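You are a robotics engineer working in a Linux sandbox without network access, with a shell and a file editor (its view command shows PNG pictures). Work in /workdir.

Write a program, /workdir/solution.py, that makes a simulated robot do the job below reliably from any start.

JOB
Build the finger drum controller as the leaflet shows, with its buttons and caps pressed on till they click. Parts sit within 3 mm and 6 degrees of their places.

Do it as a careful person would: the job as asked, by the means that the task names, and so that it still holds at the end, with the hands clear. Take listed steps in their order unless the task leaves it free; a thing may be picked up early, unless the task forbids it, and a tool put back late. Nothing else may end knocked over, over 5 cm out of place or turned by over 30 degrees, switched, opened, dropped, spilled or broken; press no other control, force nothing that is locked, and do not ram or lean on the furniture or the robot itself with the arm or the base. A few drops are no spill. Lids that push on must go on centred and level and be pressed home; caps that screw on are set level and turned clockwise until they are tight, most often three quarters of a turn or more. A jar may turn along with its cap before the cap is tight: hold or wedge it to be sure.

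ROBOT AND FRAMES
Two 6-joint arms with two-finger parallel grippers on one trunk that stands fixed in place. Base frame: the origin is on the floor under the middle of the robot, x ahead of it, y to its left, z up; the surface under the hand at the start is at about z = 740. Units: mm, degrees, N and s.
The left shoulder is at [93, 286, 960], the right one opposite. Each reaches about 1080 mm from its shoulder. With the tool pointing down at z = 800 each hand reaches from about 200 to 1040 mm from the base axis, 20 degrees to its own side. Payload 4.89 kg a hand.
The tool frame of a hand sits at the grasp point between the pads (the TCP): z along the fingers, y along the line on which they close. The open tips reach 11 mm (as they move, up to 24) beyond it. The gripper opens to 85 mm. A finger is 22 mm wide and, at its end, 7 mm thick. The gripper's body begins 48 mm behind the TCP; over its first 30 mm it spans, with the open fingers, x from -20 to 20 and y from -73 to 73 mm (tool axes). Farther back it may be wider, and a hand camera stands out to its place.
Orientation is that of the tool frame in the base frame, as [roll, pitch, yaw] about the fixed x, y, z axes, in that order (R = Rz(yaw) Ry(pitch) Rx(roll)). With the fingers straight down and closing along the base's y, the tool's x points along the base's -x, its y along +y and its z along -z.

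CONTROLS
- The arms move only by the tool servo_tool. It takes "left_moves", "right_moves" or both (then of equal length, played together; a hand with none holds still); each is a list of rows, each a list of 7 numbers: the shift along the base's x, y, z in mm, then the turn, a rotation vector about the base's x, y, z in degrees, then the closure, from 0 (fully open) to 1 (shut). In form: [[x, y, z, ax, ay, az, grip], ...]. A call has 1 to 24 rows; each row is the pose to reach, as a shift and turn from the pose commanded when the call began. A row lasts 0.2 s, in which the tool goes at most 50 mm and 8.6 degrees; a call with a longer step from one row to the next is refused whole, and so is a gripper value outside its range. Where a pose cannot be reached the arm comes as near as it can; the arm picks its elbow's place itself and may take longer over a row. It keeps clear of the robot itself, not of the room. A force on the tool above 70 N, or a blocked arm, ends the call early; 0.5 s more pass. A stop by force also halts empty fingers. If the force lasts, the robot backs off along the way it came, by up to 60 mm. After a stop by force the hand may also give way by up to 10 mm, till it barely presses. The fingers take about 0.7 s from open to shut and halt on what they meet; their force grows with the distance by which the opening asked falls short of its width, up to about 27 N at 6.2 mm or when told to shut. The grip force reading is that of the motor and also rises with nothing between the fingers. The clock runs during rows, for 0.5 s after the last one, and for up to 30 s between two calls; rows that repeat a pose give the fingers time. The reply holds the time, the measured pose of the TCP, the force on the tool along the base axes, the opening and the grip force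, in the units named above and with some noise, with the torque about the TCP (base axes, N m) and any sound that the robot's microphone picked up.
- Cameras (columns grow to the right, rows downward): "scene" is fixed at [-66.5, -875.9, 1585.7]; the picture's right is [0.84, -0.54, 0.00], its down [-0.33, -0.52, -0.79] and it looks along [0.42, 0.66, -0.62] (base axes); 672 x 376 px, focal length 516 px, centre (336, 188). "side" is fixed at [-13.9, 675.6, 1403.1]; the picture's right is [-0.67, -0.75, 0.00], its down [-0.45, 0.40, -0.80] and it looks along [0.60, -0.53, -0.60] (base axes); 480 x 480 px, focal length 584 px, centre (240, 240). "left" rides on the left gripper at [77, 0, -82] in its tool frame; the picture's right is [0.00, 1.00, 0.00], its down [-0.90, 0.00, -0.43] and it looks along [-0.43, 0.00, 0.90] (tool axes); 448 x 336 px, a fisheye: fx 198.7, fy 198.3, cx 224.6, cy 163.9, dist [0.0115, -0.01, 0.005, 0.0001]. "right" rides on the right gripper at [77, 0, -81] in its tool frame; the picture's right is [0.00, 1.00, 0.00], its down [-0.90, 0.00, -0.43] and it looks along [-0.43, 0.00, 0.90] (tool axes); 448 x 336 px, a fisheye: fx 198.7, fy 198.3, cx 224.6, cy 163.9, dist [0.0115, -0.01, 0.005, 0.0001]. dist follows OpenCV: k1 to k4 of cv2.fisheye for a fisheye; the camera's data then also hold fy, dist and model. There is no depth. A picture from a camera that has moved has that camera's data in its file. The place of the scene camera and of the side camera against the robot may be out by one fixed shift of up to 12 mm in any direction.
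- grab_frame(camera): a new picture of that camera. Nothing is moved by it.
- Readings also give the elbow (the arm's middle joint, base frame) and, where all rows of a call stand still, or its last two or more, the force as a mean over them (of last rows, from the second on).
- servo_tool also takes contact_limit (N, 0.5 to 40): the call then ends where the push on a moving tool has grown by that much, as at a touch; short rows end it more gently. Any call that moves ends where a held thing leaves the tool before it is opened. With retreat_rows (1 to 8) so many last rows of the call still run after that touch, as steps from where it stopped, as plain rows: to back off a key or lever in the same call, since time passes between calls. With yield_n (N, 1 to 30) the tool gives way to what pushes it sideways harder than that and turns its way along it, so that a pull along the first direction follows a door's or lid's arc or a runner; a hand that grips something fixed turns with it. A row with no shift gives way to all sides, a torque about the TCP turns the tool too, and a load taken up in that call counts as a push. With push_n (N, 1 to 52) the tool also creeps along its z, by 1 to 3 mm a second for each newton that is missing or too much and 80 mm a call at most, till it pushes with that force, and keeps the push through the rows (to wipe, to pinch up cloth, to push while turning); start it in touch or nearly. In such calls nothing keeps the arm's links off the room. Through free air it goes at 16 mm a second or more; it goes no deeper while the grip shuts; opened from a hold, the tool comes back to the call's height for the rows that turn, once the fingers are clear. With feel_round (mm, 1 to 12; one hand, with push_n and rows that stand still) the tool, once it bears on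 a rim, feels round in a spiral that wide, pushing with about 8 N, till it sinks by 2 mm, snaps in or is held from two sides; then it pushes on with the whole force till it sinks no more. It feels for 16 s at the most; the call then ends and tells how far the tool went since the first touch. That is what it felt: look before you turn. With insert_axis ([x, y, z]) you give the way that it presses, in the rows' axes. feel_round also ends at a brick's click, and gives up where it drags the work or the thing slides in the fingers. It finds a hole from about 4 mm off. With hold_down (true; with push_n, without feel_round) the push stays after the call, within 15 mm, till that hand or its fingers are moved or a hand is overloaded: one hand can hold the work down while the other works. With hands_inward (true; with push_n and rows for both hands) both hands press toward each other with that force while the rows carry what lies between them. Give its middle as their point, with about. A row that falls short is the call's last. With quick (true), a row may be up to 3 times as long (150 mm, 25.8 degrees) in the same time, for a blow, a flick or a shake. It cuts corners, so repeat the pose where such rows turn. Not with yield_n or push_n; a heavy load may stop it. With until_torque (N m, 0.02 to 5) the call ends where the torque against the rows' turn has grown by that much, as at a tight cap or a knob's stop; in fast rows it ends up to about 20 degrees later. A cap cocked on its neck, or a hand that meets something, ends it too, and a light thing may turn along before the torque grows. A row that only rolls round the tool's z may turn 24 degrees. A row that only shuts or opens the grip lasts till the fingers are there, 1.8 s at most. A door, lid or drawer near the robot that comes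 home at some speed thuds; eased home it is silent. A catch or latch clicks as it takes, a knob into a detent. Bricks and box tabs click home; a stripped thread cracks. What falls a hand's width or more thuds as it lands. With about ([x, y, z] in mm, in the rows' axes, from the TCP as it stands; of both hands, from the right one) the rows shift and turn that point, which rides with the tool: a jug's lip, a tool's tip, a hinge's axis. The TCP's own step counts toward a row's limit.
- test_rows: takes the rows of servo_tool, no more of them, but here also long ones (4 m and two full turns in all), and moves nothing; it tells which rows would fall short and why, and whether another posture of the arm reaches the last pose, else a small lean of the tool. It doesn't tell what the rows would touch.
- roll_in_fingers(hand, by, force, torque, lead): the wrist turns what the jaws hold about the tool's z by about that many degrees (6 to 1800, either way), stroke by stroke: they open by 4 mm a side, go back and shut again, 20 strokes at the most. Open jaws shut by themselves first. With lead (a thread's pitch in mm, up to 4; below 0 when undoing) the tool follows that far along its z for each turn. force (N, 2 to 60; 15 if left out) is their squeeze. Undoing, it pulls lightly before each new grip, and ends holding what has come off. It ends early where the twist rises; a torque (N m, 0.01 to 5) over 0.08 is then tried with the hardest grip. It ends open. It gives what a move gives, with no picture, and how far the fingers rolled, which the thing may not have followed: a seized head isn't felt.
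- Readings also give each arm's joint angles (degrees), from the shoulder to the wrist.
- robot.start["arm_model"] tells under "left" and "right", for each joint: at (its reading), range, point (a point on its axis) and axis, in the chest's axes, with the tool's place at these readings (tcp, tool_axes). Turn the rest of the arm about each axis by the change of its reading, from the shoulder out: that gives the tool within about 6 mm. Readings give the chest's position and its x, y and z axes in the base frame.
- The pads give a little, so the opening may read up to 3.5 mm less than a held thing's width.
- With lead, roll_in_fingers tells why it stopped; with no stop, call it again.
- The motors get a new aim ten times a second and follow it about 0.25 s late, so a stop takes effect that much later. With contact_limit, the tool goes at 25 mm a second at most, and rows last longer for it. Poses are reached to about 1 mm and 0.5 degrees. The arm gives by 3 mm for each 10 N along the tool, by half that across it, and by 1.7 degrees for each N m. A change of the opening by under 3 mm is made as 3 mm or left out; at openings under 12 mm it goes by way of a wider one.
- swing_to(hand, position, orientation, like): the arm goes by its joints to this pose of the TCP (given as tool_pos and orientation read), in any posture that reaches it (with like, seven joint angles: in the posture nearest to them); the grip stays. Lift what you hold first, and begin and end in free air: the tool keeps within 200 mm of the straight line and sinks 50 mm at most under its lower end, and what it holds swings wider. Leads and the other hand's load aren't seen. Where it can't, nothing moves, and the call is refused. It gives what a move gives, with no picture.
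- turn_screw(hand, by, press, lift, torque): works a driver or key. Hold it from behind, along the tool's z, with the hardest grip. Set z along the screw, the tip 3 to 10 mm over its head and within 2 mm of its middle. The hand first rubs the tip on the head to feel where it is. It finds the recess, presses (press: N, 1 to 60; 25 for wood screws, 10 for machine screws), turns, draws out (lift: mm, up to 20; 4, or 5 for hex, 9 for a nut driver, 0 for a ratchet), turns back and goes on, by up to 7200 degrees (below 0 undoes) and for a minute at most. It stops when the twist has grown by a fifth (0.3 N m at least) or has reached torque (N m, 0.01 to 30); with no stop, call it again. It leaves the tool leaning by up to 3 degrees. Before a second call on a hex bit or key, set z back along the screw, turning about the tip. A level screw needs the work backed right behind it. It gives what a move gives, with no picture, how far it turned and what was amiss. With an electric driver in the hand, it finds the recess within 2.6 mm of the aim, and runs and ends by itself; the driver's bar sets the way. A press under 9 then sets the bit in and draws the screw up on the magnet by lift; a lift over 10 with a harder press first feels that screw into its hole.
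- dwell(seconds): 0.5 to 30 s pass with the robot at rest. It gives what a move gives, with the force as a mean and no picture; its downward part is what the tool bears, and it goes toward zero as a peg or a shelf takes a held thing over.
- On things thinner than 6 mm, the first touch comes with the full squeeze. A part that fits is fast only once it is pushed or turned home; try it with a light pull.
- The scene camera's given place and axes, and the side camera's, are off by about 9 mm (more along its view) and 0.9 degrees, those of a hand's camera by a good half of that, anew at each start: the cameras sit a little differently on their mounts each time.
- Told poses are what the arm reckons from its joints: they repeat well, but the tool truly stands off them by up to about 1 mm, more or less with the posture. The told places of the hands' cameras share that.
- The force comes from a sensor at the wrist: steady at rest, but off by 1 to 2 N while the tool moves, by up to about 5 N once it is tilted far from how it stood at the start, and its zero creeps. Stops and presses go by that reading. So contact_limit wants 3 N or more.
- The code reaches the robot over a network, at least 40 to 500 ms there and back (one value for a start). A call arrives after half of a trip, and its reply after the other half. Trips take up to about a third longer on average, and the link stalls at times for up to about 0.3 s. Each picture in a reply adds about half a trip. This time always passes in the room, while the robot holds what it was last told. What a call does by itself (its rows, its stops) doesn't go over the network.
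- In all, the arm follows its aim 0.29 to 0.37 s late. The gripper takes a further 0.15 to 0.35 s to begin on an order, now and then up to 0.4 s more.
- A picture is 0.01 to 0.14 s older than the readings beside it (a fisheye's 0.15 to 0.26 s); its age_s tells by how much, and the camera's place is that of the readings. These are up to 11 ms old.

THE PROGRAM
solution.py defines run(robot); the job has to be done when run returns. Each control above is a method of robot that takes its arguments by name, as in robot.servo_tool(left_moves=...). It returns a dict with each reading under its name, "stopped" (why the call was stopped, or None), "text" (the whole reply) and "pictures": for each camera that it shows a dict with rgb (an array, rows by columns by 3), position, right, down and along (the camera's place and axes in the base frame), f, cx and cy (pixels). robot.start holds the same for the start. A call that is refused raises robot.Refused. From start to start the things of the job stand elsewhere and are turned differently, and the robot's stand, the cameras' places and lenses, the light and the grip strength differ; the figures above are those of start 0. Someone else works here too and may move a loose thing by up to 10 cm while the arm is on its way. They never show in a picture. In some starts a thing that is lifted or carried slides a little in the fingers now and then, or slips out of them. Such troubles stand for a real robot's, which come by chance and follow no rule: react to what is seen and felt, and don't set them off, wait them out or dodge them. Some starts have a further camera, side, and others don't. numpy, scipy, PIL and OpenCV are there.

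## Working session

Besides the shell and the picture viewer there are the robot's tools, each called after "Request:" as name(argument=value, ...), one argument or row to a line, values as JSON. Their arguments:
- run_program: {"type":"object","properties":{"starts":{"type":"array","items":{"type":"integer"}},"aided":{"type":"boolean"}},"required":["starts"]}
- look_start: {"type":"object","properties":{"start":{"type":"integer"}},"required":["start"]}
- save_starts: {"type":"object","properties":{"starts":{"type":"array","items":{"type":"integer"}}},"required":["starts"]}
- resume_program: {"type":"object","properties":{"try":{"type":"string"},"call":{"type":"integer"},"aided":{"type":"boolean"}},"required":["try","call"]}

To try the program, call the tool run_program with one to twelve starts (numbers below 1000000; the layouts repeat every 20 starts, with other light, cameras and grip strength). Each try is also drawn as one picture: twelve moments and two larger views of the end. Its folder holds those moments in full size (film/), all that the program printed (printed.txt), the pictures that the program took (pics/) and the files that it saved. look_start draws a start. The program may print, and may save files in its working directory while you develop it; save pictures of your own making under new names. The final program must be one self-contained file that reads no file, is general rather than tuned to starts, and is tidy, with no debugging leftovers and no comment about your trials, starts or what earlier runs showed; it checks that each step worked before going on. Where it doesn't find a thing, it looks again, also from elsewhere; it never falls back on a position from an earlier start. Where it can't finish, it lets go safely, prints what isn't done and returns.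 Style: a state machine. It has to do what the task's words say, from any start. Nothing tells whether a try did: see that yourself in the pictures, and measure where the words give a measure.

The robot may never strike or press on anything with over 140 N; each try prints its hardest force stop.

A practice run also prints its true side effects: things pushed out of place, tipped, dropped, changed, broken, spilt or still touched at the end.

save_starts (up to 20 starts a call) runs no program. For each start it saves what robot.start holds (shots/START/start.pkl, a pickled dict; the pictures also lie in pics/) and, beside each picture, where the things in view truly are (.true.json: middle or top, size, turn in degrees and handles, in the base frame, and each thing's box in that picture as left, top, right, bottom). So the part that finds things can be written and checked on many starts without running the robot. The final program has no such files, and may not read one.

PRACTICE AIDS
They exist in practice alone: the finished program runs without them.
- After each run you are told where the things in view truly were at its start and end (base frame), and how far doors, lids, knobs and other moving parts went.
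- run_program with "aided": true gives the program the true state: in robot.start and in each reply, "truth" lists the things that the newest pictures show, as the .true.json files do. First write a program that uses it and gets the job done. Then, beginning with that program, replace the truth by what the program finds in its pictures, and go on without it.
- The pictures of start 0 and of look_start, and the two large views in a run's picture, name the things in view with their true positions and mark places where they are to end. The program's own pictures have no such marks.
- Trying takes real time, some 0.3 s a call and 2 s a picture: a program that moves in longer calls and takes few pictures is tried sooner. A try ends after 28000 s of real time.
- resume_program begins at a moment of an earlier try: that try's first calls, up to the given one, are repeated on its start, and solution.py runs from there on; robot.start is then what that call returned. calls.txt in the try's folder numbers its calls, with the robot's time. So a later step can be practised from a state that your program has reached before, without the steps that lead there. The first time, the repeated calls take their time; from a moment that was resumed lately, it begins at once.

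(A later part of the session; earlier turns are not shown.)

```bash
cd /workdir && cat src/p3.py
```

```text
# ---------------------------------------------------------------- how to take a small part

# The tool's pose on the part, the width between the pads, the opening on the way there, and what speaks against it.
Grasp = namedtuple("Grasp", "pose width opening cost")


def pads_at(point, R, bite, width):
    """The tool's pose that has this point between the pads, that far behind their tips."""
    return Pose(point - R[:, 2] * (tip_reach(width) - bite), R)


def way_up(R):
    """The way up within the plane of the pads, for 1 mm of height."""
    way = UP - R[:, 1] * R[2, 1]
    return way / way[2]


def closing_lines(part):
    """The directions, about level, along which the fingers can close on a part; with its width and where they bear."""
    R = part.pose.R
    for axis, width, patch in part.model.pinches:
        if axis is not None:
            lines = [R[:, axis]]
        elif abs(R[2, 2]) > 0.99:
            lines = [rot(0, 0, yaw)[:, 1] for yaw in range(0, 180, 15)]
        else:
            lines = [rot(*R[:, 2] * angle) @ unit(np.cross(R[:, 2], UP)) for angle in range(0, 180, 30)]
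        yield from ((sign * line, width, part.pose(patch)) for line in lines for sign in (1, -1) if abs(line[2]) < 0.6)


def righting(part, R):
    """How far a hand that takes a part at this orientation can right it, and at which lean it then sets it down.

    Rank 0 is upright, 1 onto its side, and 2 just to another place.
    """
    x, y, z = part.pose.R[:, 2] @ R
    upright = np.degrees(np.arctan2(-x, -z))
    if abs(y) < 0.3 and -68 < upright < 30:
        return 0, upright
    if abs(y) < 0.3 and tilt_of(part.pose.R) > 135 and -68 < upright + 90 < 0:
        return 1, upright + 90
    return 2, lean_of(R)


def lean_of(R):
    return np.degrees(np.arcsin(-R[2, 0]))


def room_under(pose, width, part, R):
    """How much higher than a held part the hand ends, once it is turned to this orientation."""
    return (hand_points(width) @ R[2]).min() - (pose.inverse()(part.points) @ R[2]).min()


def grasps(arm, part, relief, leans, turning=False):
    """For each way to close and each lean, the firmest grasp that the arm reaches with the hand clear of things."""
    for (line, width, patch), lean in product(closing_lines(part), leans):
        R = down(heading(line) - 90)
        R = swing(R[:, 1], line) @ R @ rot(0, -lean, 0)
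        middle = patch.mean(0)
        if arm.slack(pads_at(middle, R, 0, width).shifted(45 * UP)) < 0:
            continue
        attitudes = [R, down(0, righting(part, R)[1])] if turning else [R]
        x, _, z = ((patch - middle) @ R).T
        options = []
        for side, bite in product(range(-8, 9, 2), np.arange(6, -6.1, -1)):
            borne = (abs(x - side) < 9.5) & (z < bite - 1.4)
            if borne.sum() >= 4:
                pose = pads_at(middle + side * R[:, 0], R, bite, width)
                room = min(room_under(pose, width, part, attitude) for attitude in attitudes)
                if room > 1.3:
                    options.append((30 * (1 - borne.mean()) + abs(side) + 2 * max(4 - room, 0), pose))
        for cost, pose in sorted(options, key=lambda option: option[0]):
            gaps = (gap for gap in (14, 8, 5) if arm.clearance(pose, relief, width + gap) > 1.2)
            if arm.clearance(pose, relief, width) > 1.2 and (gap := next(gaps, 0)):
                yield Grasp(pose, width, width + gap, cost + 2 * (14 - gap) + 80 * abs(line[2]) + strain(arm, pose))
                break


def strain(arm, pose):
    """Speaks for poses well within reach, with the camera on the robot's side."""
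    slack, yaw, _ = arm.posture(pose)
    return max(20 - slack, 0) + abs(yaw - heading(pose.p - arm.base) / 2) / 15


def tip_of(R):
    """The point of the shut fingertips that presses, from the TCP; and how much lower their lowest edge is."""
    side = -np.sign(R[2, 0]) * (abs(R[2, 0]) > 0.02)
    point = R @ [8 * side, 0, tip_reach(0)]
    return np.r_[point[:2], point[2] - 3 * abs(R[2, 0])]


# ---------------------------------------------------------------- the job

class State(Enum):
    FIND_KIT = auto()
    CALIBRATE = auto()
    FIND_BOARD = auto()
    SEARCH = auto()
    FIND_CASE = auto()
    NEXT_STEP = auto()
    TAKE_SHEET = auto()
    SEAT_SHEET = auto()
    CHECK_SHEET = auto()
    INSPECT = auto()
    TURN_OVER = auto()
    NUDGE = auto()
    TAKE_PART = auto()
    INSERT = auto()
    PRESS = auto()
    CHECK_ALL = auto()
    RECOVER = auto()
    GIVE_UP = auto()
    FINISH = auto()
    END = auto()


class Builder:
    FAULTS_PER_STEP, TURNS_PER_STEP = 10, 12

    def __init__(self, robot):
        self.robot, self.bench = robot, Bench()
        self.left, self.right = Arm(robot, "left"), Arm(robot, "right")
        self.arm = self.right
        self.todo = list(STEPS)
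        self.faults, self.turns = Counter(), Counter()
        self.nudges = []  # the ways that parts have been pushed
        self.calibrated, self.parked = set(), set()
        self.part = self.grasp = None  # the small part in work, and how the hand holds what it has taken
        self.home_yaw = 0  # how that part is to be turned on the panel
        self.lost_at = None  # where to look first for a part that is gone
        self.laid_out = {}  # where each flat part last lay level, clear of the case
        self.setbacks = []  # where small parts were not found or not taken
        self.search_due = self.case_due = self.checked = False

    def run(self):
        state = State.FIND_KIT
        while state is not State.END:
            try:
                state = getattr(self, state.name.lower())()
            except Exception as fault:  # a refused call or a failed fit must not leave a part in the hand either
                print(f"{state.name}: {fault}")
                self.faults[len(self.todo)] += 1
                if state in (State.GIVE_UP, State.FINISH):
                    state = State.END
                else:
                    state = State.RECOVER if self.faults[len(self.todo)] < self.FAULTS_PER_STEP else State.GIVE_UP
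        if self.checked:
            print("The controller is built.")
        else:
            print("Not done:", ", ".join([step.model.name for step in self.todo] + ["the last check"]))

    # -------- shared by the states

    @property
    def step(self):
        return self.todo[0]

    @property
    def doubt(self):
        """How often the present step has gone wrong."""
        return self.faults[len(self.todo)]

    def park(self, arm):
        if arm not in self.parked:
            arm.travel(Pose(np.array([400, 1.2 * arm.base[1], 1000]), down(0)), self.bench.relief(), 85)
            self.parked.add(arm)

    def use(self, arm):
        self.park(self.left if arm is self.right else self.right)
        self.parked.discard(arm)
        self.arm = arm
        return arm

    def nearest_arms(self, point):
        return sorted((self.left, self.right), key=lambda arm: norm(point - arm.base) - 60 * (arm is self.arm))

    def look_round(self, target, distance, sides, lean=0):
        relief = self.bench.relief()
        home = heading(target - self.arm.base) / 2
        return [self.arm.look(target, distance, relief, home + side, lean) for side in sides]

    def seek(self, arm, model, z):
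        """Finds a large part roughly, looking from one place after another."""
        self.use(arm)
        known = self.bench.large.get(model)
        inward = -np.sign(arm.base[1])
        places = [(600, arm.base[1] + inward * y) for y in (200, 380, 20)] + [(450, arm.base[1] + inward * 250)]
        for x, y in ([np.minimum(known.p[:2] - [90, 0], [620, 2000])] if known else []) + places:
            arm.travel(Pose(np.array([x, y, 960.0]), down(0, 10)), self.bench.relief(), 85)
            view = arm.picture()
            match = locate(model, [view], level(x + 70, y, z), 270, range(0, 360, 6))
            log("seek", model.name, match.pose.p, match.pose.yaw, match.quality)
            if match.quality > 0.33:
                self.bench.place(model, match.pose)
                return
        raise Fault(f"the {model.name} is not in sight")

    def look_down_on(self, model, distance=200):
        return self.look_round(self.bench.large[model].p, distance, (-50, 10) if self.doubt % 2 else (0, 50), -20)

    def measure_case(self, views):
        """Finds the case near where it was; once it is covered, by what lies in it."""
        bench, guess = self.bench, self.bench.large[CASE]

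        def fit(pose):  # it stands on the project board, which gives its height
            pose, edges = level(*pose.p[:2], bench.board_z + CASE_HEIGHT, pose.yaw), bench.edges(CASE)
            pose, _ = fit_edges(edges, views, pose, (5, 5, 0.003, 0.003, 0.003, 3), (6, 3, 2))
            return fit_edges(edges, views, pose, (1, 1, 0.1, 0.003, 0.003, 1), (2, 2))

        pose, agreeing = fit(guess)
        if agreeing < 0.7 or norm(pose.p - guess.p) > 3 or not bench.inside:
            face = ([CASE] + bench.inside)[-1]
            rough = locate(face, views, level(*bench.large[face].p, guess.yaw), 140, range(0, 360, 6)).pose
            reversed_by_sight = face is not CASE and abs(wrap(rough.yaw - guess.yaw)) > 90
            pose, agreeing = fit(rough @ level(0, 0, 0, 180 * reversed_by_sight))
        log("measure case", pose.p, pose.yaw, tilt_of(pose.R), agreeing)
        if agreeing < 0.5:
            if not bench.inside:
                self.seek(self.arm, CASE, guess.p[2])
            raise Fault("the case was not where it had been")
        bench.place(CASE, pose)

    def measure_sheet(self, model, views):
        """Finds a flat part near where it was, lying level or leaning on something."""
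        bench, guess = self.bench, self.bench.large[model]

        def fit(pose):
            return fit_edges(bench.edges(model), views, pose, (8, 8, 10, 5, 5, 4), (6, 4, 2, 2))

        pose, agreeing = fit(guess)
        if agreeing < 0.7 or norm(pose.p - guess.p) > 3:
            rough = locate(model, views, level(*guess.p[:2], bench.board_z + 18, guess.yaw), 170, range(0, 360, 6),
                           (-12, 12)).pose
            pose, agreeing = fit(rough)
            if agreeing < 0.8:
                fits = [(pose, agreeing)] + [fit(start) for start in locate_leaning(model, views, rough)]
                pose, agreeing = max(fits, key=lambda found: found[1])
        log("measure", model.name, pose.p, pose.yaw, tilt_of(pose.R), agreeing)
        if agreeing < 0.5:
            self.seek(self.arm, model, guess.p[2])
            raise Fault(f"the {model.name} was not where it had been")
        bench.large[model] = pose
        return pose

    def close_on(self, model, grasp, part_pose):
        """Down onto a part, shut, and up with it."""
        arm, way = self.arm, way_up(grasp.pose.R)
        if arm.lower(grasp.pose.p[2], limit=5, rate=2, way=way) and arm.tool.p[2] > grasp.pose.p[2] + 2:
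            raise Fault(f"the fingers met something over the {model.name}")
        arm.grip(0)
        if not arm.holds(grasp.width):
            raise Fault(f"the fingers closed to {arm.opening} mm, not on the {model.name}")
        arm.load = Part(model, arm.tool.inverse() @ part_pose)
        self.bench.large.pop(model, None)
        self.bench.loose = [part for part in self.bench.loose if part is not self.part]
        log("hold", arm.load.pose.p, arm.opening)
        self.grasp = grasp
        arm.move(arm.aim.shifted(45 * way))
        self.check_hold()

    def check_hold(self):
        if not self.arm.holds(self.grasp.width):
            raise Fault(f"the {self.arm.load.model.name} is no longer held as it was taken")

    def let_go(self, opening, rise=45):
        self.arm.grip(opening)
        self.arm.load = None
        self.arm.rise(rise)

    # -------- getting to know the table

    def find_kit(self):
        z = self.bench.board_z
        for arm, model, height in ((self.left, PANEL, SHEETS[PANEL].laid_out), (self.right, CASE, CASE_HEIGHT),
                                   (self.right, CIRCUIT, SHEETS[CIRCUIT].laid_out)):
            if model not in self.bench.large:
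                self.seek(arm, model, z + height)
        return State.CALIBRATE

    def calibrate(self):
        """Each hand's camera is calibrated on a flat part; a light touch on that part gives its true height."""
        for arm, model in ((self.right, CIRCUIT), (self.left, PANEL)):
            if arm in self.calibrated:
                continue
            self.use(arm)
            guess, relief = self.bench.large.pop(model), self.bench.relief()
            relief.add(guess(model.points) + 35 * UP)
            sides = ((0, -25, 0, 175), (0, 10, 0, 230), (90, -10, 0, 190), (0, -10, 20, 190), (-90, -10, 0, 190))
            views = [arm.look(guess.p, distance, relief, yaw, lean, roll) for yaw, lean, roll, distance in sides]
            _, pose, agreeing = fit_mount(model, views, guess, 10)
            log("calibrate", pose.p, pose.yaw, agreeing)
            if agreeing < 0.7:
                raise Fault(f"the pictures of the {model.name} do not agree")
            spot = pose(SHEETS[model].bare) + tip_reach(0) * UP
            arm.travel(Pose(spot + 45 * UP, down(0)), relief, 0)
            arm.move(Pose(spot + 7 * UP, down(0)))
            if not arm.lower(spot[2] - 6):
                raise Fault(f"the {model.name} is not felt where it is seen")
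            felt = level(*pose.p[:2], arm.tool.p[2] - tip_reach(0), pose.yaw)
            arm.rise(55)
            if abs(felt.p[2] - pose.p[2]) > 4:
                raise Fault(f"the {model.name} is felt at another height than it is seen")
            arm.mount.offset, self.bench.large[model], _ = fit_mount(model, views, felt, 0.05)
            log("calibrate", arm.mount.offset, felt.p)
            self.calibrated.add(arm)
        self.laid_out = {model: self.bench.large[model] for model in SHEETS}
        self.bench.rails = self.bench.large[PANEL]
        self.bench.board_z = np.mean([self.bench.large[model].p[2] - SHEETS[model].laid_out for model in SHEETS])
        case = self.bench.large[CASE]
        self.bench.large[CASE] = level(*case.p[:2], self.bench.board_z + CASE_HEIGHT, case.yaw)
        self.case_due = True
        return State.FIND_BOARD

    def look_along(self, board, row, columns=(370, 220, 70)):
        """Pictures along the project board, this far behind its middle line."""
        views = []
        for arm in sorted((self.left, self.right), key=lambda arm: arm is not self.arm):
            self.use(arm)
            views += [arm.look(board([-np.sign(arm.base[1]) * x, row, 0]), 260, self.bench.relief(), 0, -15)
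                      for x in columns]
        return views

    def find_board(self):
        bench = self.bench
        ends = [bench.large[model].p for model in (PANEL, CIRCUIT)]
        guess = level(*np.mean(ends, 0)[:2], bench.board_z, heading(ends[1] - ends[0])) @ level(0, -47, 0)
        views = self.look_along(guess, -150 + 40 * (self.doubt % 3))
< truncated lines 330-547 >
...0)
        bench.loose.remove(part)
        return State.PRESS

    def take(self, grasp):
        """Takes the chosen part, after a last look from just above it."""
        arm, part, way = self.arm, self.part, way_up(grasp.pose.R)
        clear = part.points[:, 2].max() + 12 - grasp.pose(hand_points(grasp.opening))[:, 2].min()
        arm.travel(grasp.pose.shifted(clear * way), self.bench.relief(), grasp.opening)
        match = self.bench.matcher(part.model, [arm.picture()], part.pose.p, 7, 0.5).match(part.pose.R, part.pose.p[2])
        shift = match.pose.p - part.pose.p
        log("take", grasp.width, grasp.opening, grasp.cost, shift, match.quality)
        if match.quality < 0.8 * part.model.least_quality or norm(shift) > 4:
            raise Fault(f"the {part.model.name} has been moved")
        grasp = grasp._replace(pose=grasp.pose.shifted(shift))
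        arm.move(grasp.pose.shifted((clear - 6) * way))
        self.close_on(part.model, grasp, match.pose)

    def take_part(self):
        part, relief = self.part, self.bench.relief(self.part)
        yaws = (0, 180) if part.model is FADER_CAP else range(0, 360, 15)
        sunk = part.model.fit.entry - part.model.fit.home - 7
        for arm in sorted((self.left, self.right), key=lambda arm: arm is not self.arm):
            options = []
            for lean in (0, 8, 16, 24):
                for grasp in sorted(grasps(arm, part, relief, [lean]), key=lambda grasp: grasp.cost)[:4]:
                    hold = part.pose.inverse() @ grasp.pose
                    for place in (self.part_home(self.step, yaw) for yaw in yaws):
                        tool = place @ hold
                        if (arm.slack(tool.shifted(35 * UP)) > 0
                                and arm.clearance(tool.shifted(sunk * UP), relief, grasp.width + 10) > 1):
                            off_line = abs(tool.R[:, 1] @ self.bench.large[PANEL].R[:, 1])
                            cost = grasp.cost + lean + 10 * off_line + strain(arm, tool.shifted(35 * UP))
                            options.append((cost, grasp, place))
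            if options:
                _, grasp, place = min(options, key=lambda option: option[0])
                self.home_yaw = wrap(place.yaw - self.bench.large[PANEL].yaw)
                self.use(arm)
                self.take(grasp)
                return State.INSERT
        return State.TURN_OVER

    def free_spots(self, relief):
        """Level places with room round them; those in front of the case come first."""
        bench = self.bench
        spots = bench.board(np.vstack([box(range(-340, 341, 20), range(-115, 101, 20), [0]),
                                       box(range(-340, 341, 20), range(-270, -209, 20), [-BOARD_HEIGHT])]))
        ring = np.vstack([drum(0, 0, radius, 0) for radius in range(0, 49, 8)])
        spots = spots[relief.at(spots[:, None] + ring).max(1) < spots[:, 2] + 1]
        return spots[np.argsort(norm(spots - bench.large[CASE].p + [150, 0, 0], axis=1))][::3]

    def set_down_pose(self, arm, held, opening, lean, relief):
        """The tool's pose for setting a held part down on a free spot with the hand at this lean, or None."""
        spots, options = self.free_spots(relief), []
        for yaw in range(-165, 180, 30):
            R = down(yaw, lean)
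            top = R @ held.pose.R[:, 2]
            foot = np.r_[(R @ held.pose.p)[:2], (held.points @ R[2]).min()]
            for rank, spot in enumerate(spots):
                pose = Pose(spot - foot, R)
                again = pads_at(spot + 60 * UP, down(heading(-top), 28), 0, 0) if abs(top[2]) < 0.7 else pose
                if (min(arm.slack(pose), arm.slack(pose.shifted(70 * UP)), arm.slack(again) - 15) > 5
                        and arm.clearance(pose, relief, opening) > 1.2
                        and arm.clearance(pose.shifted(UP), relief, opening + 16) > 1.2):
                    options.append((rank / 4 + strain(arm, pose) + strain(arm, again), pose))
                    break
        return min(options, key=lambda option: option[0], default=(0, None))[1]

    def set_down(self, pose):
        arm = self.arm
        arm.travel(pose.shifted(45 * UP), self.bench.relief())
        self.check_hold()
        arm.move(pose.shifted(14 * UP))
        arm.lower(pose.p[2] - 1.5, rate=1.2)
        self.part = Part(arm.load.model, arm.tool @ arm.load.pose)
        self.let_go(self.grasp.width + 12, 60)
        self.bench.loose.append(self.part)

    def turn_over(self):
        """Sets a part down elsewhere, turned towards upright by as much as one grasp allows."""
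        self.turns[len(self.todo)] += 1
        if self.turns[len(self.todo)] > self.TURNS_PER_STEP:
            return State.GIVE_UP
        part, relief = self.part, self.bench.relief(self.part)
        options = []
        for arm in (self.left, self.right):
            for grasp in grasps(arm, part, relief, (28, 15, 0, -15), turning=True):
                rank, lean = righting(part, grasp.pose.R)
                options.append((100 * rank + grasp.cost + abs(lean) / 3 + 25 * (arm is not self.arm), arm, grasp, lean))
        tried = Counter()
        for _, arm, grasp, lean in sorted(options, key=lambda option: option[0]):
            tried[arm, round(lean)] += 1
            held = Part(part.model, grasp.pose.inverse() @ part.pose)
            if tried[arm, round(lean)] < 3 and (pose := self.set_down_pose(arm, held, grasp.width, lean, relief)):
                log("turn over", arm.side, lean_of(grasp.pose.R), lean, pose.p, heading(-pose.R[:, 0]))
                self.use(arm)
                self.take(grasp)
                self.set_down(pose)
                return State.NEXT_STEP
        return State.NUDGE

    def nudge(self):
        """With shut fingers, pushes a part that cannot be taken as it lies towards a place where it can."""
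        part, relief = self.part, self.bench.relief(self.part)
        centre, top = part.pose.p, part.points[:, 2].max()
        options = []
        for angle in self.bench.large[PANEL].yaw + np.arange(0, 360, 30):
            way = rot(0, 0, angle)[:, 0]
            moved = Part(part.model, part.pose.shifted(16 * way))
            passed = np.vstack([part.points + step * way for step in (5, 10, 15)])
            cost = (100 * np.maximum(relief.at(passed) - passed[:, 2], 0).mean()
                    + 100 * (not any(grasps(self.arm, moved, relief, (15, 0), turning=True)))
                    + 150 * sum(abs(wrap(angle - earlier)) < 20 for earlier in self.nudges[-3:]))
            for arm, turn, depth in product((self.left, self.right), range(0, 360, 90), (10, 6, 3)):
                behind = ((centre - part.points) @ way).max() + (11 if turn % 180 else 14)
                start = pads_at(np.r_[(centre - behind * way)[:2], top - depth], down(angle + turn), 0, 0)
                path = [start.shifted(step * way) for step in range(0, 21, 2)]
                if all(arm.slack(pose.shifted(40 * UP)) > 0 and arm.clearance(pose, relief, 0) > 1.2 for pose in path):
                    options.append((cost - 2 * depth + strain(arm, start), angle, arm, path))
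        if not options:
            raise Fault(f"no way to take the {part.model.name}")
        _, angle, arm, path = min(options, key=lambda option: option[0])
        log("nudge", arm.side, angle, path[0].p, heading(-path[0].R[:, 0]))
        self.nudges.append(angle)
        self.use(arm).travel(path[0].shifted(30 * UP), self.bench.relief(), 0)
        if not arm.lower(path[0].p[2], rate=2):
            with suppress(Fault):  # the push may end at a touch
                arm.play(path[1:], contact_limit=4)
            arm.move(arm.tool.shifted(path[0].p - path[1].p))
        arm.rise(40)
        self.case_due = True
        return State.NEXT_STEP

    def align(self):
        """From one picture, renews the panel's pose and that of the part in the fingers."""
        arm, load, bench = self.arm, self.arm.load, self.bench
        self.check_hold()
        view = arm.picture()
        expected, known = view.tool @ load.pose, bench.large[PANEL]
        match = Matcher(load.model, [view], expected.p, 8, 0.5).match(expected.R, expected.p[2])
        panel, agreeing = fit_edges(bench.edges(PANEL), [view.without(expected(load.model.points))], known,
                                    (3, 3, 0.5, 0.02, 0.02, 0.7), (6, 3, 2, 2))
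        slid = view.tool.R[:, 0] @ (match.pose.p - expected.p) * (match.quality > 0.15)
        log("align panel", panel.p - known.p, wrap(panel.yaw - known.yaw), agreeing,
            "part", view.tool.R.T @ (match.pose.p - expected.p), match.quality)
        if agreeing < 0.35:
            self.case_due = True
            raise Fault("the top panel is not where it was")
        if abs(slid) > 3.5:
            raise Fault(f"the {load.model.name} has slipped in the fingers")
        bench.place(CASE, level(*panel.p[:2], known.p[2], panel.yaw) @ known.inverse() @ bench.large[CASE])
        load.pose = Pose(load.pose.p * [1, 0, 1] + [slid, 0, 0], load.pose.R)

    def insert(self):
        arm, fit = self.arm, self.step.model.fit
        entry = fit.entry - fit.home

        def tool_at(height):
            return self.part_home(self.step, self.home_yaw).shifted(height * UP) @ arm.load.pose.inverse()

        relief = self.bench.relief()
        arm.travel(tool_at(max(entry + 10, 22 + fit.top - fit.home + 8 * (entry > 12))), relief)
        arm.clicks = 0
        for _ in range(3):
            arm.move(tool_at(entry + 8))
            self.align()
            deepest = next((height for height in np.arange(-1, entry - 6, 0.5)
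                            if arm.clearance(tool_at(height), relief, self.grasp.width + 10) > 1.2), entry - 6)
            arm.move(tool_at(entry + 3.5))
            touched = arm.lower(tool_at(deepest).p[2])
            self.check_hold()
            log("lowered", arm.tool.p[2] - tool_at(0).p[2], deepest, entry)
            if arm.tool.p[2] > tool_at(entry - 5).p[2]:
                arm.feel_in(4, 10)
                log("felt", arm.tool.p[2] - tool_at(0).p[2], arm.tool.p - tool_at(0).p)
            elif touched:
                arm.lower(arm.aim.p[2] - 6, limit=13)
                log("pushed", arm.tool.p[2] - tool_at(0).p[2])
            if arm.clicks or arm.tool.p[2] < tool_at(entry - 5).p[2]:
                self.let_go(self.grasp.width + 8, fit.top + 14)
                return State.PRESS
            arm.rise(8)
        self.case_due = True
        raise Fault(f"the {self.step.model.name} does not go onto its place")

    def press(self):
        """Presses a part that sits in its place till it clicks."""
        arm, part = self.arm, Part(self.step.model, self.part_home(self.step))
        home = Pose(part.pose([0, 0, part.model.fit.top]) - tip_of(arm.aim.R), arm.aim.R)
        arm.grip(0)
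        arm.move(home.shifted(9 * UP))
        for force in (12, 22, 30):
            arm.lower(home.p[2] - 14, limit=force)
            proud = arm.tool.p[2] - home.p[2]
            log("pressed", force, proud, arm.clicks)
            arm.move(home.shifted(max(proud + 4, 5) * UP))
            if arm.clicks and proud < 1.5 or abs(proud) > 5:
                break
        arm.rise(25)
        clicked, arm.clicks = arm.clicks, 0
        if abs(proud) > 3 or not clicked and not self.in_place(part, self.look_round(part.pose.p, 165, (45, -45), 5)):
            self.lost_at = part.pose.p
            raise Fault(f"the {part.model.name} is not home")
        self.bench.mounted.append(part)
        self.todo.pop(0)
        self.part = None
        return State.NEXT_STEP

    @staticmethod
    def in_place(part, views):
        match = Matcher(part.model, views, part.pose.p, 6, 0.7).match(part.pose.R, part.pose.p[2])
        log("check", part.model.name, match.pose.p - part.pose.p, match.quality)
        return match.quality > 0.7 * part.model.least_quality and norm(match.pose.p - part.pose.p) < 3

    # -------- the end, and trouble

    def check_all(self):
        bench = self.bench
        self.use(self.nearest_arms(bench.large[CASE].p)[0])
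        views = self.look_round(bench.large[CASE].p, 200, (-60, 0, 60), -15)
        self.measure_case(views)
        amiss = [part for part in bench.mounted if not self.in_place(part, views)]
        if not amiss:
            self.checked = True
            return State.FINISH
        self.todo = [step for step in STEPS for part in amiss
                     if step.model is part.model and norm(self.part_home(step).p - part.pose.p) < 5]
        bench.mounted = [part for part in bench.mounted if part not in amiss]
        self.lost_at = amiss[0].pose.p
        raise Fault(f"the {amiss[0].model.name} is not seen in its place")

    def recover(self):
        """Frees the hand without dropping anything, and goes on from what is seen."""
        arm, bench = self.arm, self.bench
        if self.part and not arm.load:
            self.setbacks.append(self.part.pose.p)
        self.part = None
        arm.grip(85 * (1 - arm.closure))
        if arm.load and arm.opening > 5:
            self.put_back()
            return State.NEXT_STEP
        if arm.load:
            fallen, arm.load = Part(arm.load.model, arm.tool @ arm.load.pose), None
            where = np.r_[fallen.pose.p[:2], bench.board_z + 25]
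            if fallen.model in SHEETS:
                bench.large[fallen.model] = level(*where, fallen.pose.yaw)
            else:
                self.lost_at = where
        elif arm.closure == 1 and arm.opening > 5:
            arm.grip(min(arm.opening + 10, 85))
        self.search_due = bool(bench.board and self.todo and self.step.model in self.missing())
        arm.rise(max(bench.board_z + 115 - arm.aim.p[2], 2))
        return State.NEXT_STEP

    def put_back(self):
        arm, model = self.arm, self.arm.load.model
        arm.rise(max(self.bench.board_z + 105 - arm.aim.p[2], 2))
        self.grasp = self.grasp._replace(width=arm.opening)
        relief = self.bench.relief()
        if model in SHEETS:
            pose = self.laid_out[model] @ arm.load.pose.inverse()
            arm.travel(pose.shifted(45 * UP), relief)
            arm.lower(pose.p[2] - 2, rate=2)
            self.let_go(arm.opening + 16)
            self.bench.large[model] = self.laid_out[model]
            return
        pose = self.set_down_pose(arm, arm.load, arm.opening, lean_of(arm.aim.R), relief)
        if pose is None:
            raise Fault(f"no room to set the {model.name} down")
        self.set_down(pose)

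    def give_up(self):
        if self.arm.load:
            try:
                self.put_back()
            except (Fault, self.robot.Refused):
                self.arm.lower(self.arm.aim.p[2] - 130, rate=2)
                self.let_go(self.arm.opening + 12, 90)
        return State.FINISH

    def finish(self):
        for arm in (self.arm, self.left, self.right):
            self.park(arm)
        return State.END


def run(robot):
    Builder(robot).run()
```

```bash
cd /workdir && sed -n 328,550p src/p3.py
```

```text
        guess = level(*np.mean(ends, 0)[:2], bench.board_z, heading(ends[1] - ends[0])) @ level(0, -47, 0)
        views = self.look_along(guess, -150 + 40 * (self.doubt % 3))
        matcher = Matcher(BOARD, views, guess.p, 70, 3)
        best = best_of(matcher.match(rot(0, 0, yaw) @ guess.R, bench.board_z) for yaw in range(-15, 16, 3))
        best = matcher.polish(best, [(0, 0, 1.5, 0)])
        log("board", best.pose.p, best.pose.yaw, best.quality)
        if best.quality < 0.015:
            raise Fault("the project board's edges are not in sight")
        bench.board = best.pose
        bench.scan(views, bench.board([0, -110, 0]), 560)
        return State.SEARCH

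    def setbacks_at(self, part):
        return sum(norm((part.pose.p - point)[:2]) < 12 for point in self.setbacks)

    def missing(self):
        """The small parts that are still needed and not in sight."""
        return (Counter(step.model for step in self.todo if step.model not in SHEETS)
                - Counter(part.model for part in self.bench.loose if self.setbacks_at(part) < 2))

    def search(self):
        """Looks for small parts, from one place after another, till none is missing."""
        bench, odd = self.bench, self.doubt % 2
        lost_at, self.lost_at, self.search_due = self.lost_at, None, False
        for point in ([lost_at, bench.large[CASE].p] if lost_at is not None else []):
            if self.missing():
                self.use(self.nearest_arms(point)[0])
                bench.scan(self.look_round(point, 210, (-50, 50, 135 - 270 * odd), -5), point, 190)
        for row in (30, -140, -260):
            if self.missing():
                views = self.look_along(bench.board, row + 30 * odd, (410, 270, 130, 0) if odd else (370, 220, 70))
                bench.scan(views, bench.board([0, -110, 0]), 560)
        if self.missing():
            case = bench.large[CASE].p
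            self.use(self.nearest_arms(case)[0])
            bench.scan(self.look_round(case, 190, (-110, -35, 35, 110), 5), case, 190)
        log("search", *[f"\n   {p.model.name} {p.pose.p.round()} {tilt_of(p.pose.R):.0f}" for p in bench.loose])
        return State.NEXT_STEP

    def find_case(self):
        self.use(self.nearest_arms(self.bench.large[CASE].p)[0])
        self.measure_case(self.look_down_on(CASE, 240))
        self.case_due = False
        return State.NEXT_STEP

    def next_step(self):
        if len(self.calibrated) < 2:
            return State.FIND_KIT
        if self.bench.board is None:
            return State.FIND_BOARD
        if self.case_due:
            return State.FIND_CASE
        if self.search_due:
            return State.SEARCH
        if not self.todo:
            return State.CHECK_ALL
        return State.TAKE_SHEET if self.step.model in SHEETS else State.INSPECT

    # -------- circuit board and top panel

    def sheet_home(self, model):
        case = self.bench.large[CASE]
        return case @ level(0, 0, SHEETS[model].home)

    def sheet_grasp(self, arm, model):
        """The best grasp on a flat part with which this arm also reaches its place in the case, or None."""
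        sheet, pose, home = SHEETS[model], self.bench.large[model], self.sheet_home(model)
        options = []
        for yaw, lean in product((0, 180), (0, 10, -10, 20, -20)):
            hold = pads_at(np.array(sheet.grip, float) + UP * abs(lean) / 5, down(yaw, lean), 0, sheet.width)
            ends = [(pose @ hold).shifted(60 * UP), (home @ hold).shifted(60 * UP)]
            if min(arm.slack(end) for end in ends) > 0:
                cost = abs(lean) * 2 + sum(strain(arm, end) for end in ends)
                options.append(Grasp(hold, sheet.width, sheet.width + 16, cost))
        return min(options, key=lambda grasp: grasp.cost, default=None)

    def take_sheet(self):
        model, bench = self.step.model, self.bench
        arms = [arm for arm in self.nearest_arms(bench.large[model].p) if self.sheet_grasp(arm, model)]
        if not arms:
            raise Fault(f"no arm reaches both the {model.name} and the case")
        arm = self.use(arms[0])
        pose = self.measure_sheet(model, self.look_down_on(model))
        if self.seated(model, pose):
            return State.CHECK_SHEET
        if not bench.covers(CASE, pose(outline_of(model)), 0).any():
            self.measure_case(self.look_down_on(CASE))
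            if tilt_of(pose.R) < 1.5:
                self.laid_out[model] = pose
        grasp = self.sheet_grasp(arm, model)
        if grasp is None:
            raise Fault(f"the {model.name} is out of this arm's reach")
        arm.travel((pose @ grasp.pose).shifted(45 * UP), bench.relief(), grasp.opening)
        pose, agreeing = fit_edges(model.edges, [arm.picture()], pose, (5, 5, 0.5, 0.3, 0.3, 2), (4, 2, 2))
        log("before grasp", pose.p, pose.yaw, agreeing)
        if agreeing < 0.5:
            raise Fault(f"the {model.name} has been moved")
        grasp = grasp._replace(pose=pose @ grasp.pose)
        arm.move(grasp.pose.shifted(20 * way_up(grasp.pose.R)))
        self.close_on(model, grasp, pose)
        return State.SEAT_SHEET

    def seated(self, model, pose):
        off = self.sheet_home(model).inverse() @ pose
        log("seated?", off.p, rotvec(off.R))
        return norm(off.p[:2]) < 2.5 and abs(off.p[2]) < 1.5 and tilt_of(off.R) < 2 and abs(off.yaw) < 2

    def sheet_in_hand(self):
        """From one picture, renews the held part's pose in the fingers and, close to it, the case's."""
        arm, load = self.arm, self.arm.load
        self.check_hold()
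        view = arm.picture()
        expected = view.tool @ load.pose
        pose, agreeing = fit_edges(load.model.edges, [view], expected, reaches=(4, 2, 2))
        if agreeing < 0.65:
            pivot = arm.tool([0, 0, tip_reach(0) - 6])
            turns = [rot(*arm.tool.R[:, 1] * angle) for angle in (0, -5, 5, -12, 12)]
            guesses = [Pose(pivot + R @ (expected.p - pivot) - UP * sunk, R @ expected.R)
                       for R in turns for sunk in (0, 5)]
            pose, agreeing = max((fit_edges(load.model.edges, [view], guess, reaches=(12, 6, 3, 2, 2))
                                  for guess in guesses), key=lambda fit: fit[1])
        log("in hand", pose.p - expected.p, rotvec(pose.R @ expected.R.T), agreeing)
        if agreeing < 0.45:
            raise Fault(f"the {load.model.name} is not seen in the hand")
        load.pose = view.tool.inverse() @ pose
        if self.bench.covers(CASE, pose.p, -60) and pose.p[2] < self.bench.large[CASE].p[2] + 4:
            view = view.without(pose(outline_of(load.model) + 3 * UP))
            spread = (0.2, 0.2, 0.01, 0.003, 0.003, 0.2)  # so close, some of its sides are out of the picture
            case, agreeing = fit_edges(CASE.edges, [view], self.bench.large[CASE], spread, (4, 2, 2))
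            log("   case", case.p - self.bench.large[CASE].p, case.yaw - self.bench.large[CASE].yaw, agreeing)
            if agreeing > 0.6:
                self.bench.place(CASE, case)
        return pose

    def seat_sheet(self):
        arm, model = self.arm, self.step.model
        above = SHEETS[model].entry + 12

        def tool_at(height):
            return self.sheet_home(model).shifted(height * UP) @ arm.load.pose.inverse()

        self.sheet_in_hand()
        arm.travel(tool_at(above), self.bench.relief())
        for _ in range(2):
            self.sheet_in_hand()
            arm.move(tool_at(above - 6))
            if not arm.lower(tool_at(11).p[2], rate=2):
                self.sheet_in_hand()
                arm.move(tool_at(9))
                arm.lower(tool_at(-2).p[2])
            pose = self.sheet_in_hand()
            if not self.seated(model, pose):
                arm.feel_in(2, 8)
                pose = self.sheet_in_hand()
            if self.seated(model, pose):
                self.let_go(self.grasp.opening)
                self.bench.large[model] = pose
                return State.CHECK_SHEET
            arm.rise(tool_at(above).p[2] - arm.aim.p[2])
        self.case_due = True
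        raise Fault(f"the {model.name} does not go in")

    def check_sheet(self):
        model = self.step.model
        views = self.look_down_on(CASE)
        self.measure_case(views)
        if not self.seated(model, self.measure_sheet(model, views)):
            raise Fault(f"the {model.name} does not lie flat in its place")
        home, pose = self.sheet_home(model), self.bench.large[model]
        self.bench.large[model] = level(*pose.p[:2], (home.p[2] + pose.p[2]) / 2, pose.yaw)
        self.todo.pop(0)
        return State.NEXT_STEP

    # -------- buttons and caps

    def part_home(self, step, yaw=0):
        return self.bench.large[PANEL] @ level(*step.place, step.model.fit.home, yaw)

    def choose_part(self):
        """The part to go on with: one that has strayed onto the panel, else the one that is easiest to take."""
        bench, model = self.bench, self.step.model
        parts = [part for part in bench.loose if part.model is model]
        if not parts:
            raise Fault(f"no {model.name} is in sight")
        if self.part in parts:
            return self.part
        return min(parts, key=lambda part: 3 * tilt_of(part.pose.R) + norm(part.pose.p - self.part_home(self.step).p)
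                   + (-1000 if bench.on_panel(part.pose.p) else 700 * self.setbacks_at(part)))

    def inspect(self):
        """Takes a close look at a part for this step and decides what to do with it."""
        bench, model, home = self.bench, self.step.model, self.part_home(self.step)
        sought = self.part = self.choose_part()
        where = sought.pose.p
        arm = self.use(self.nearest_arms(0.75 * where + 0.25 * home.p)[0])

        def found_in(views):
            bench.loose = [part for part in bench.loose if part is not sought] + [sought]
            bench.scan(views, where, 60, renew=60)
            near = [part for part in bench.loose if part.model is model and norm((part.pose.p - where)[:2]) < 35]
            return min(near, key=lambda part: norm(part.pose.p - where), default=None)

        views = self.look_round(where, 165, (30, -60) if self.doubt % 2 else (45, -45), 5)
        part = found_in(views)
        if not part or not part.upright or model is FADER_CAP or self.doubt:
            views += self.look_round((part or sought).pose.p, 165, (-135, 135), 12)
            part = found_in(views)
        if not part:
            self.lost_at = where
            raise Fault(f"the {model.name} is no longer where it was")
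        self.part = part
        part.pose = bench.refine(model, views, part.pose).pose
        log("inspect", model.name, part.pose.p, tilt_of(part.pose.R), part.pose.yaw)
        off = home.inverse() @ part.pose
        turned = model is FADER_CAP and abs(wrap(2 * off.yaw)) > 30
        if norm(off.p[:2]) > 4 or off.p[2] > 5 or tilt_of(off.R) > 12 or turned:
            return State.TAKE_PART if part.upright else State.TURN_OVER
        # It has come to its place by itself and needs only the press.
        poses = [Pose(home.p + 60 * UP, down(heading(home.p - arm.base), lean)) for lean in (0, 10, 20)]
        arm.travel(max(poses, key=lambda pose: min(arm.slack(pose), 5)), bench.relief(), 0)
        bench.loose.remove(part)
        return State.PRESS
```

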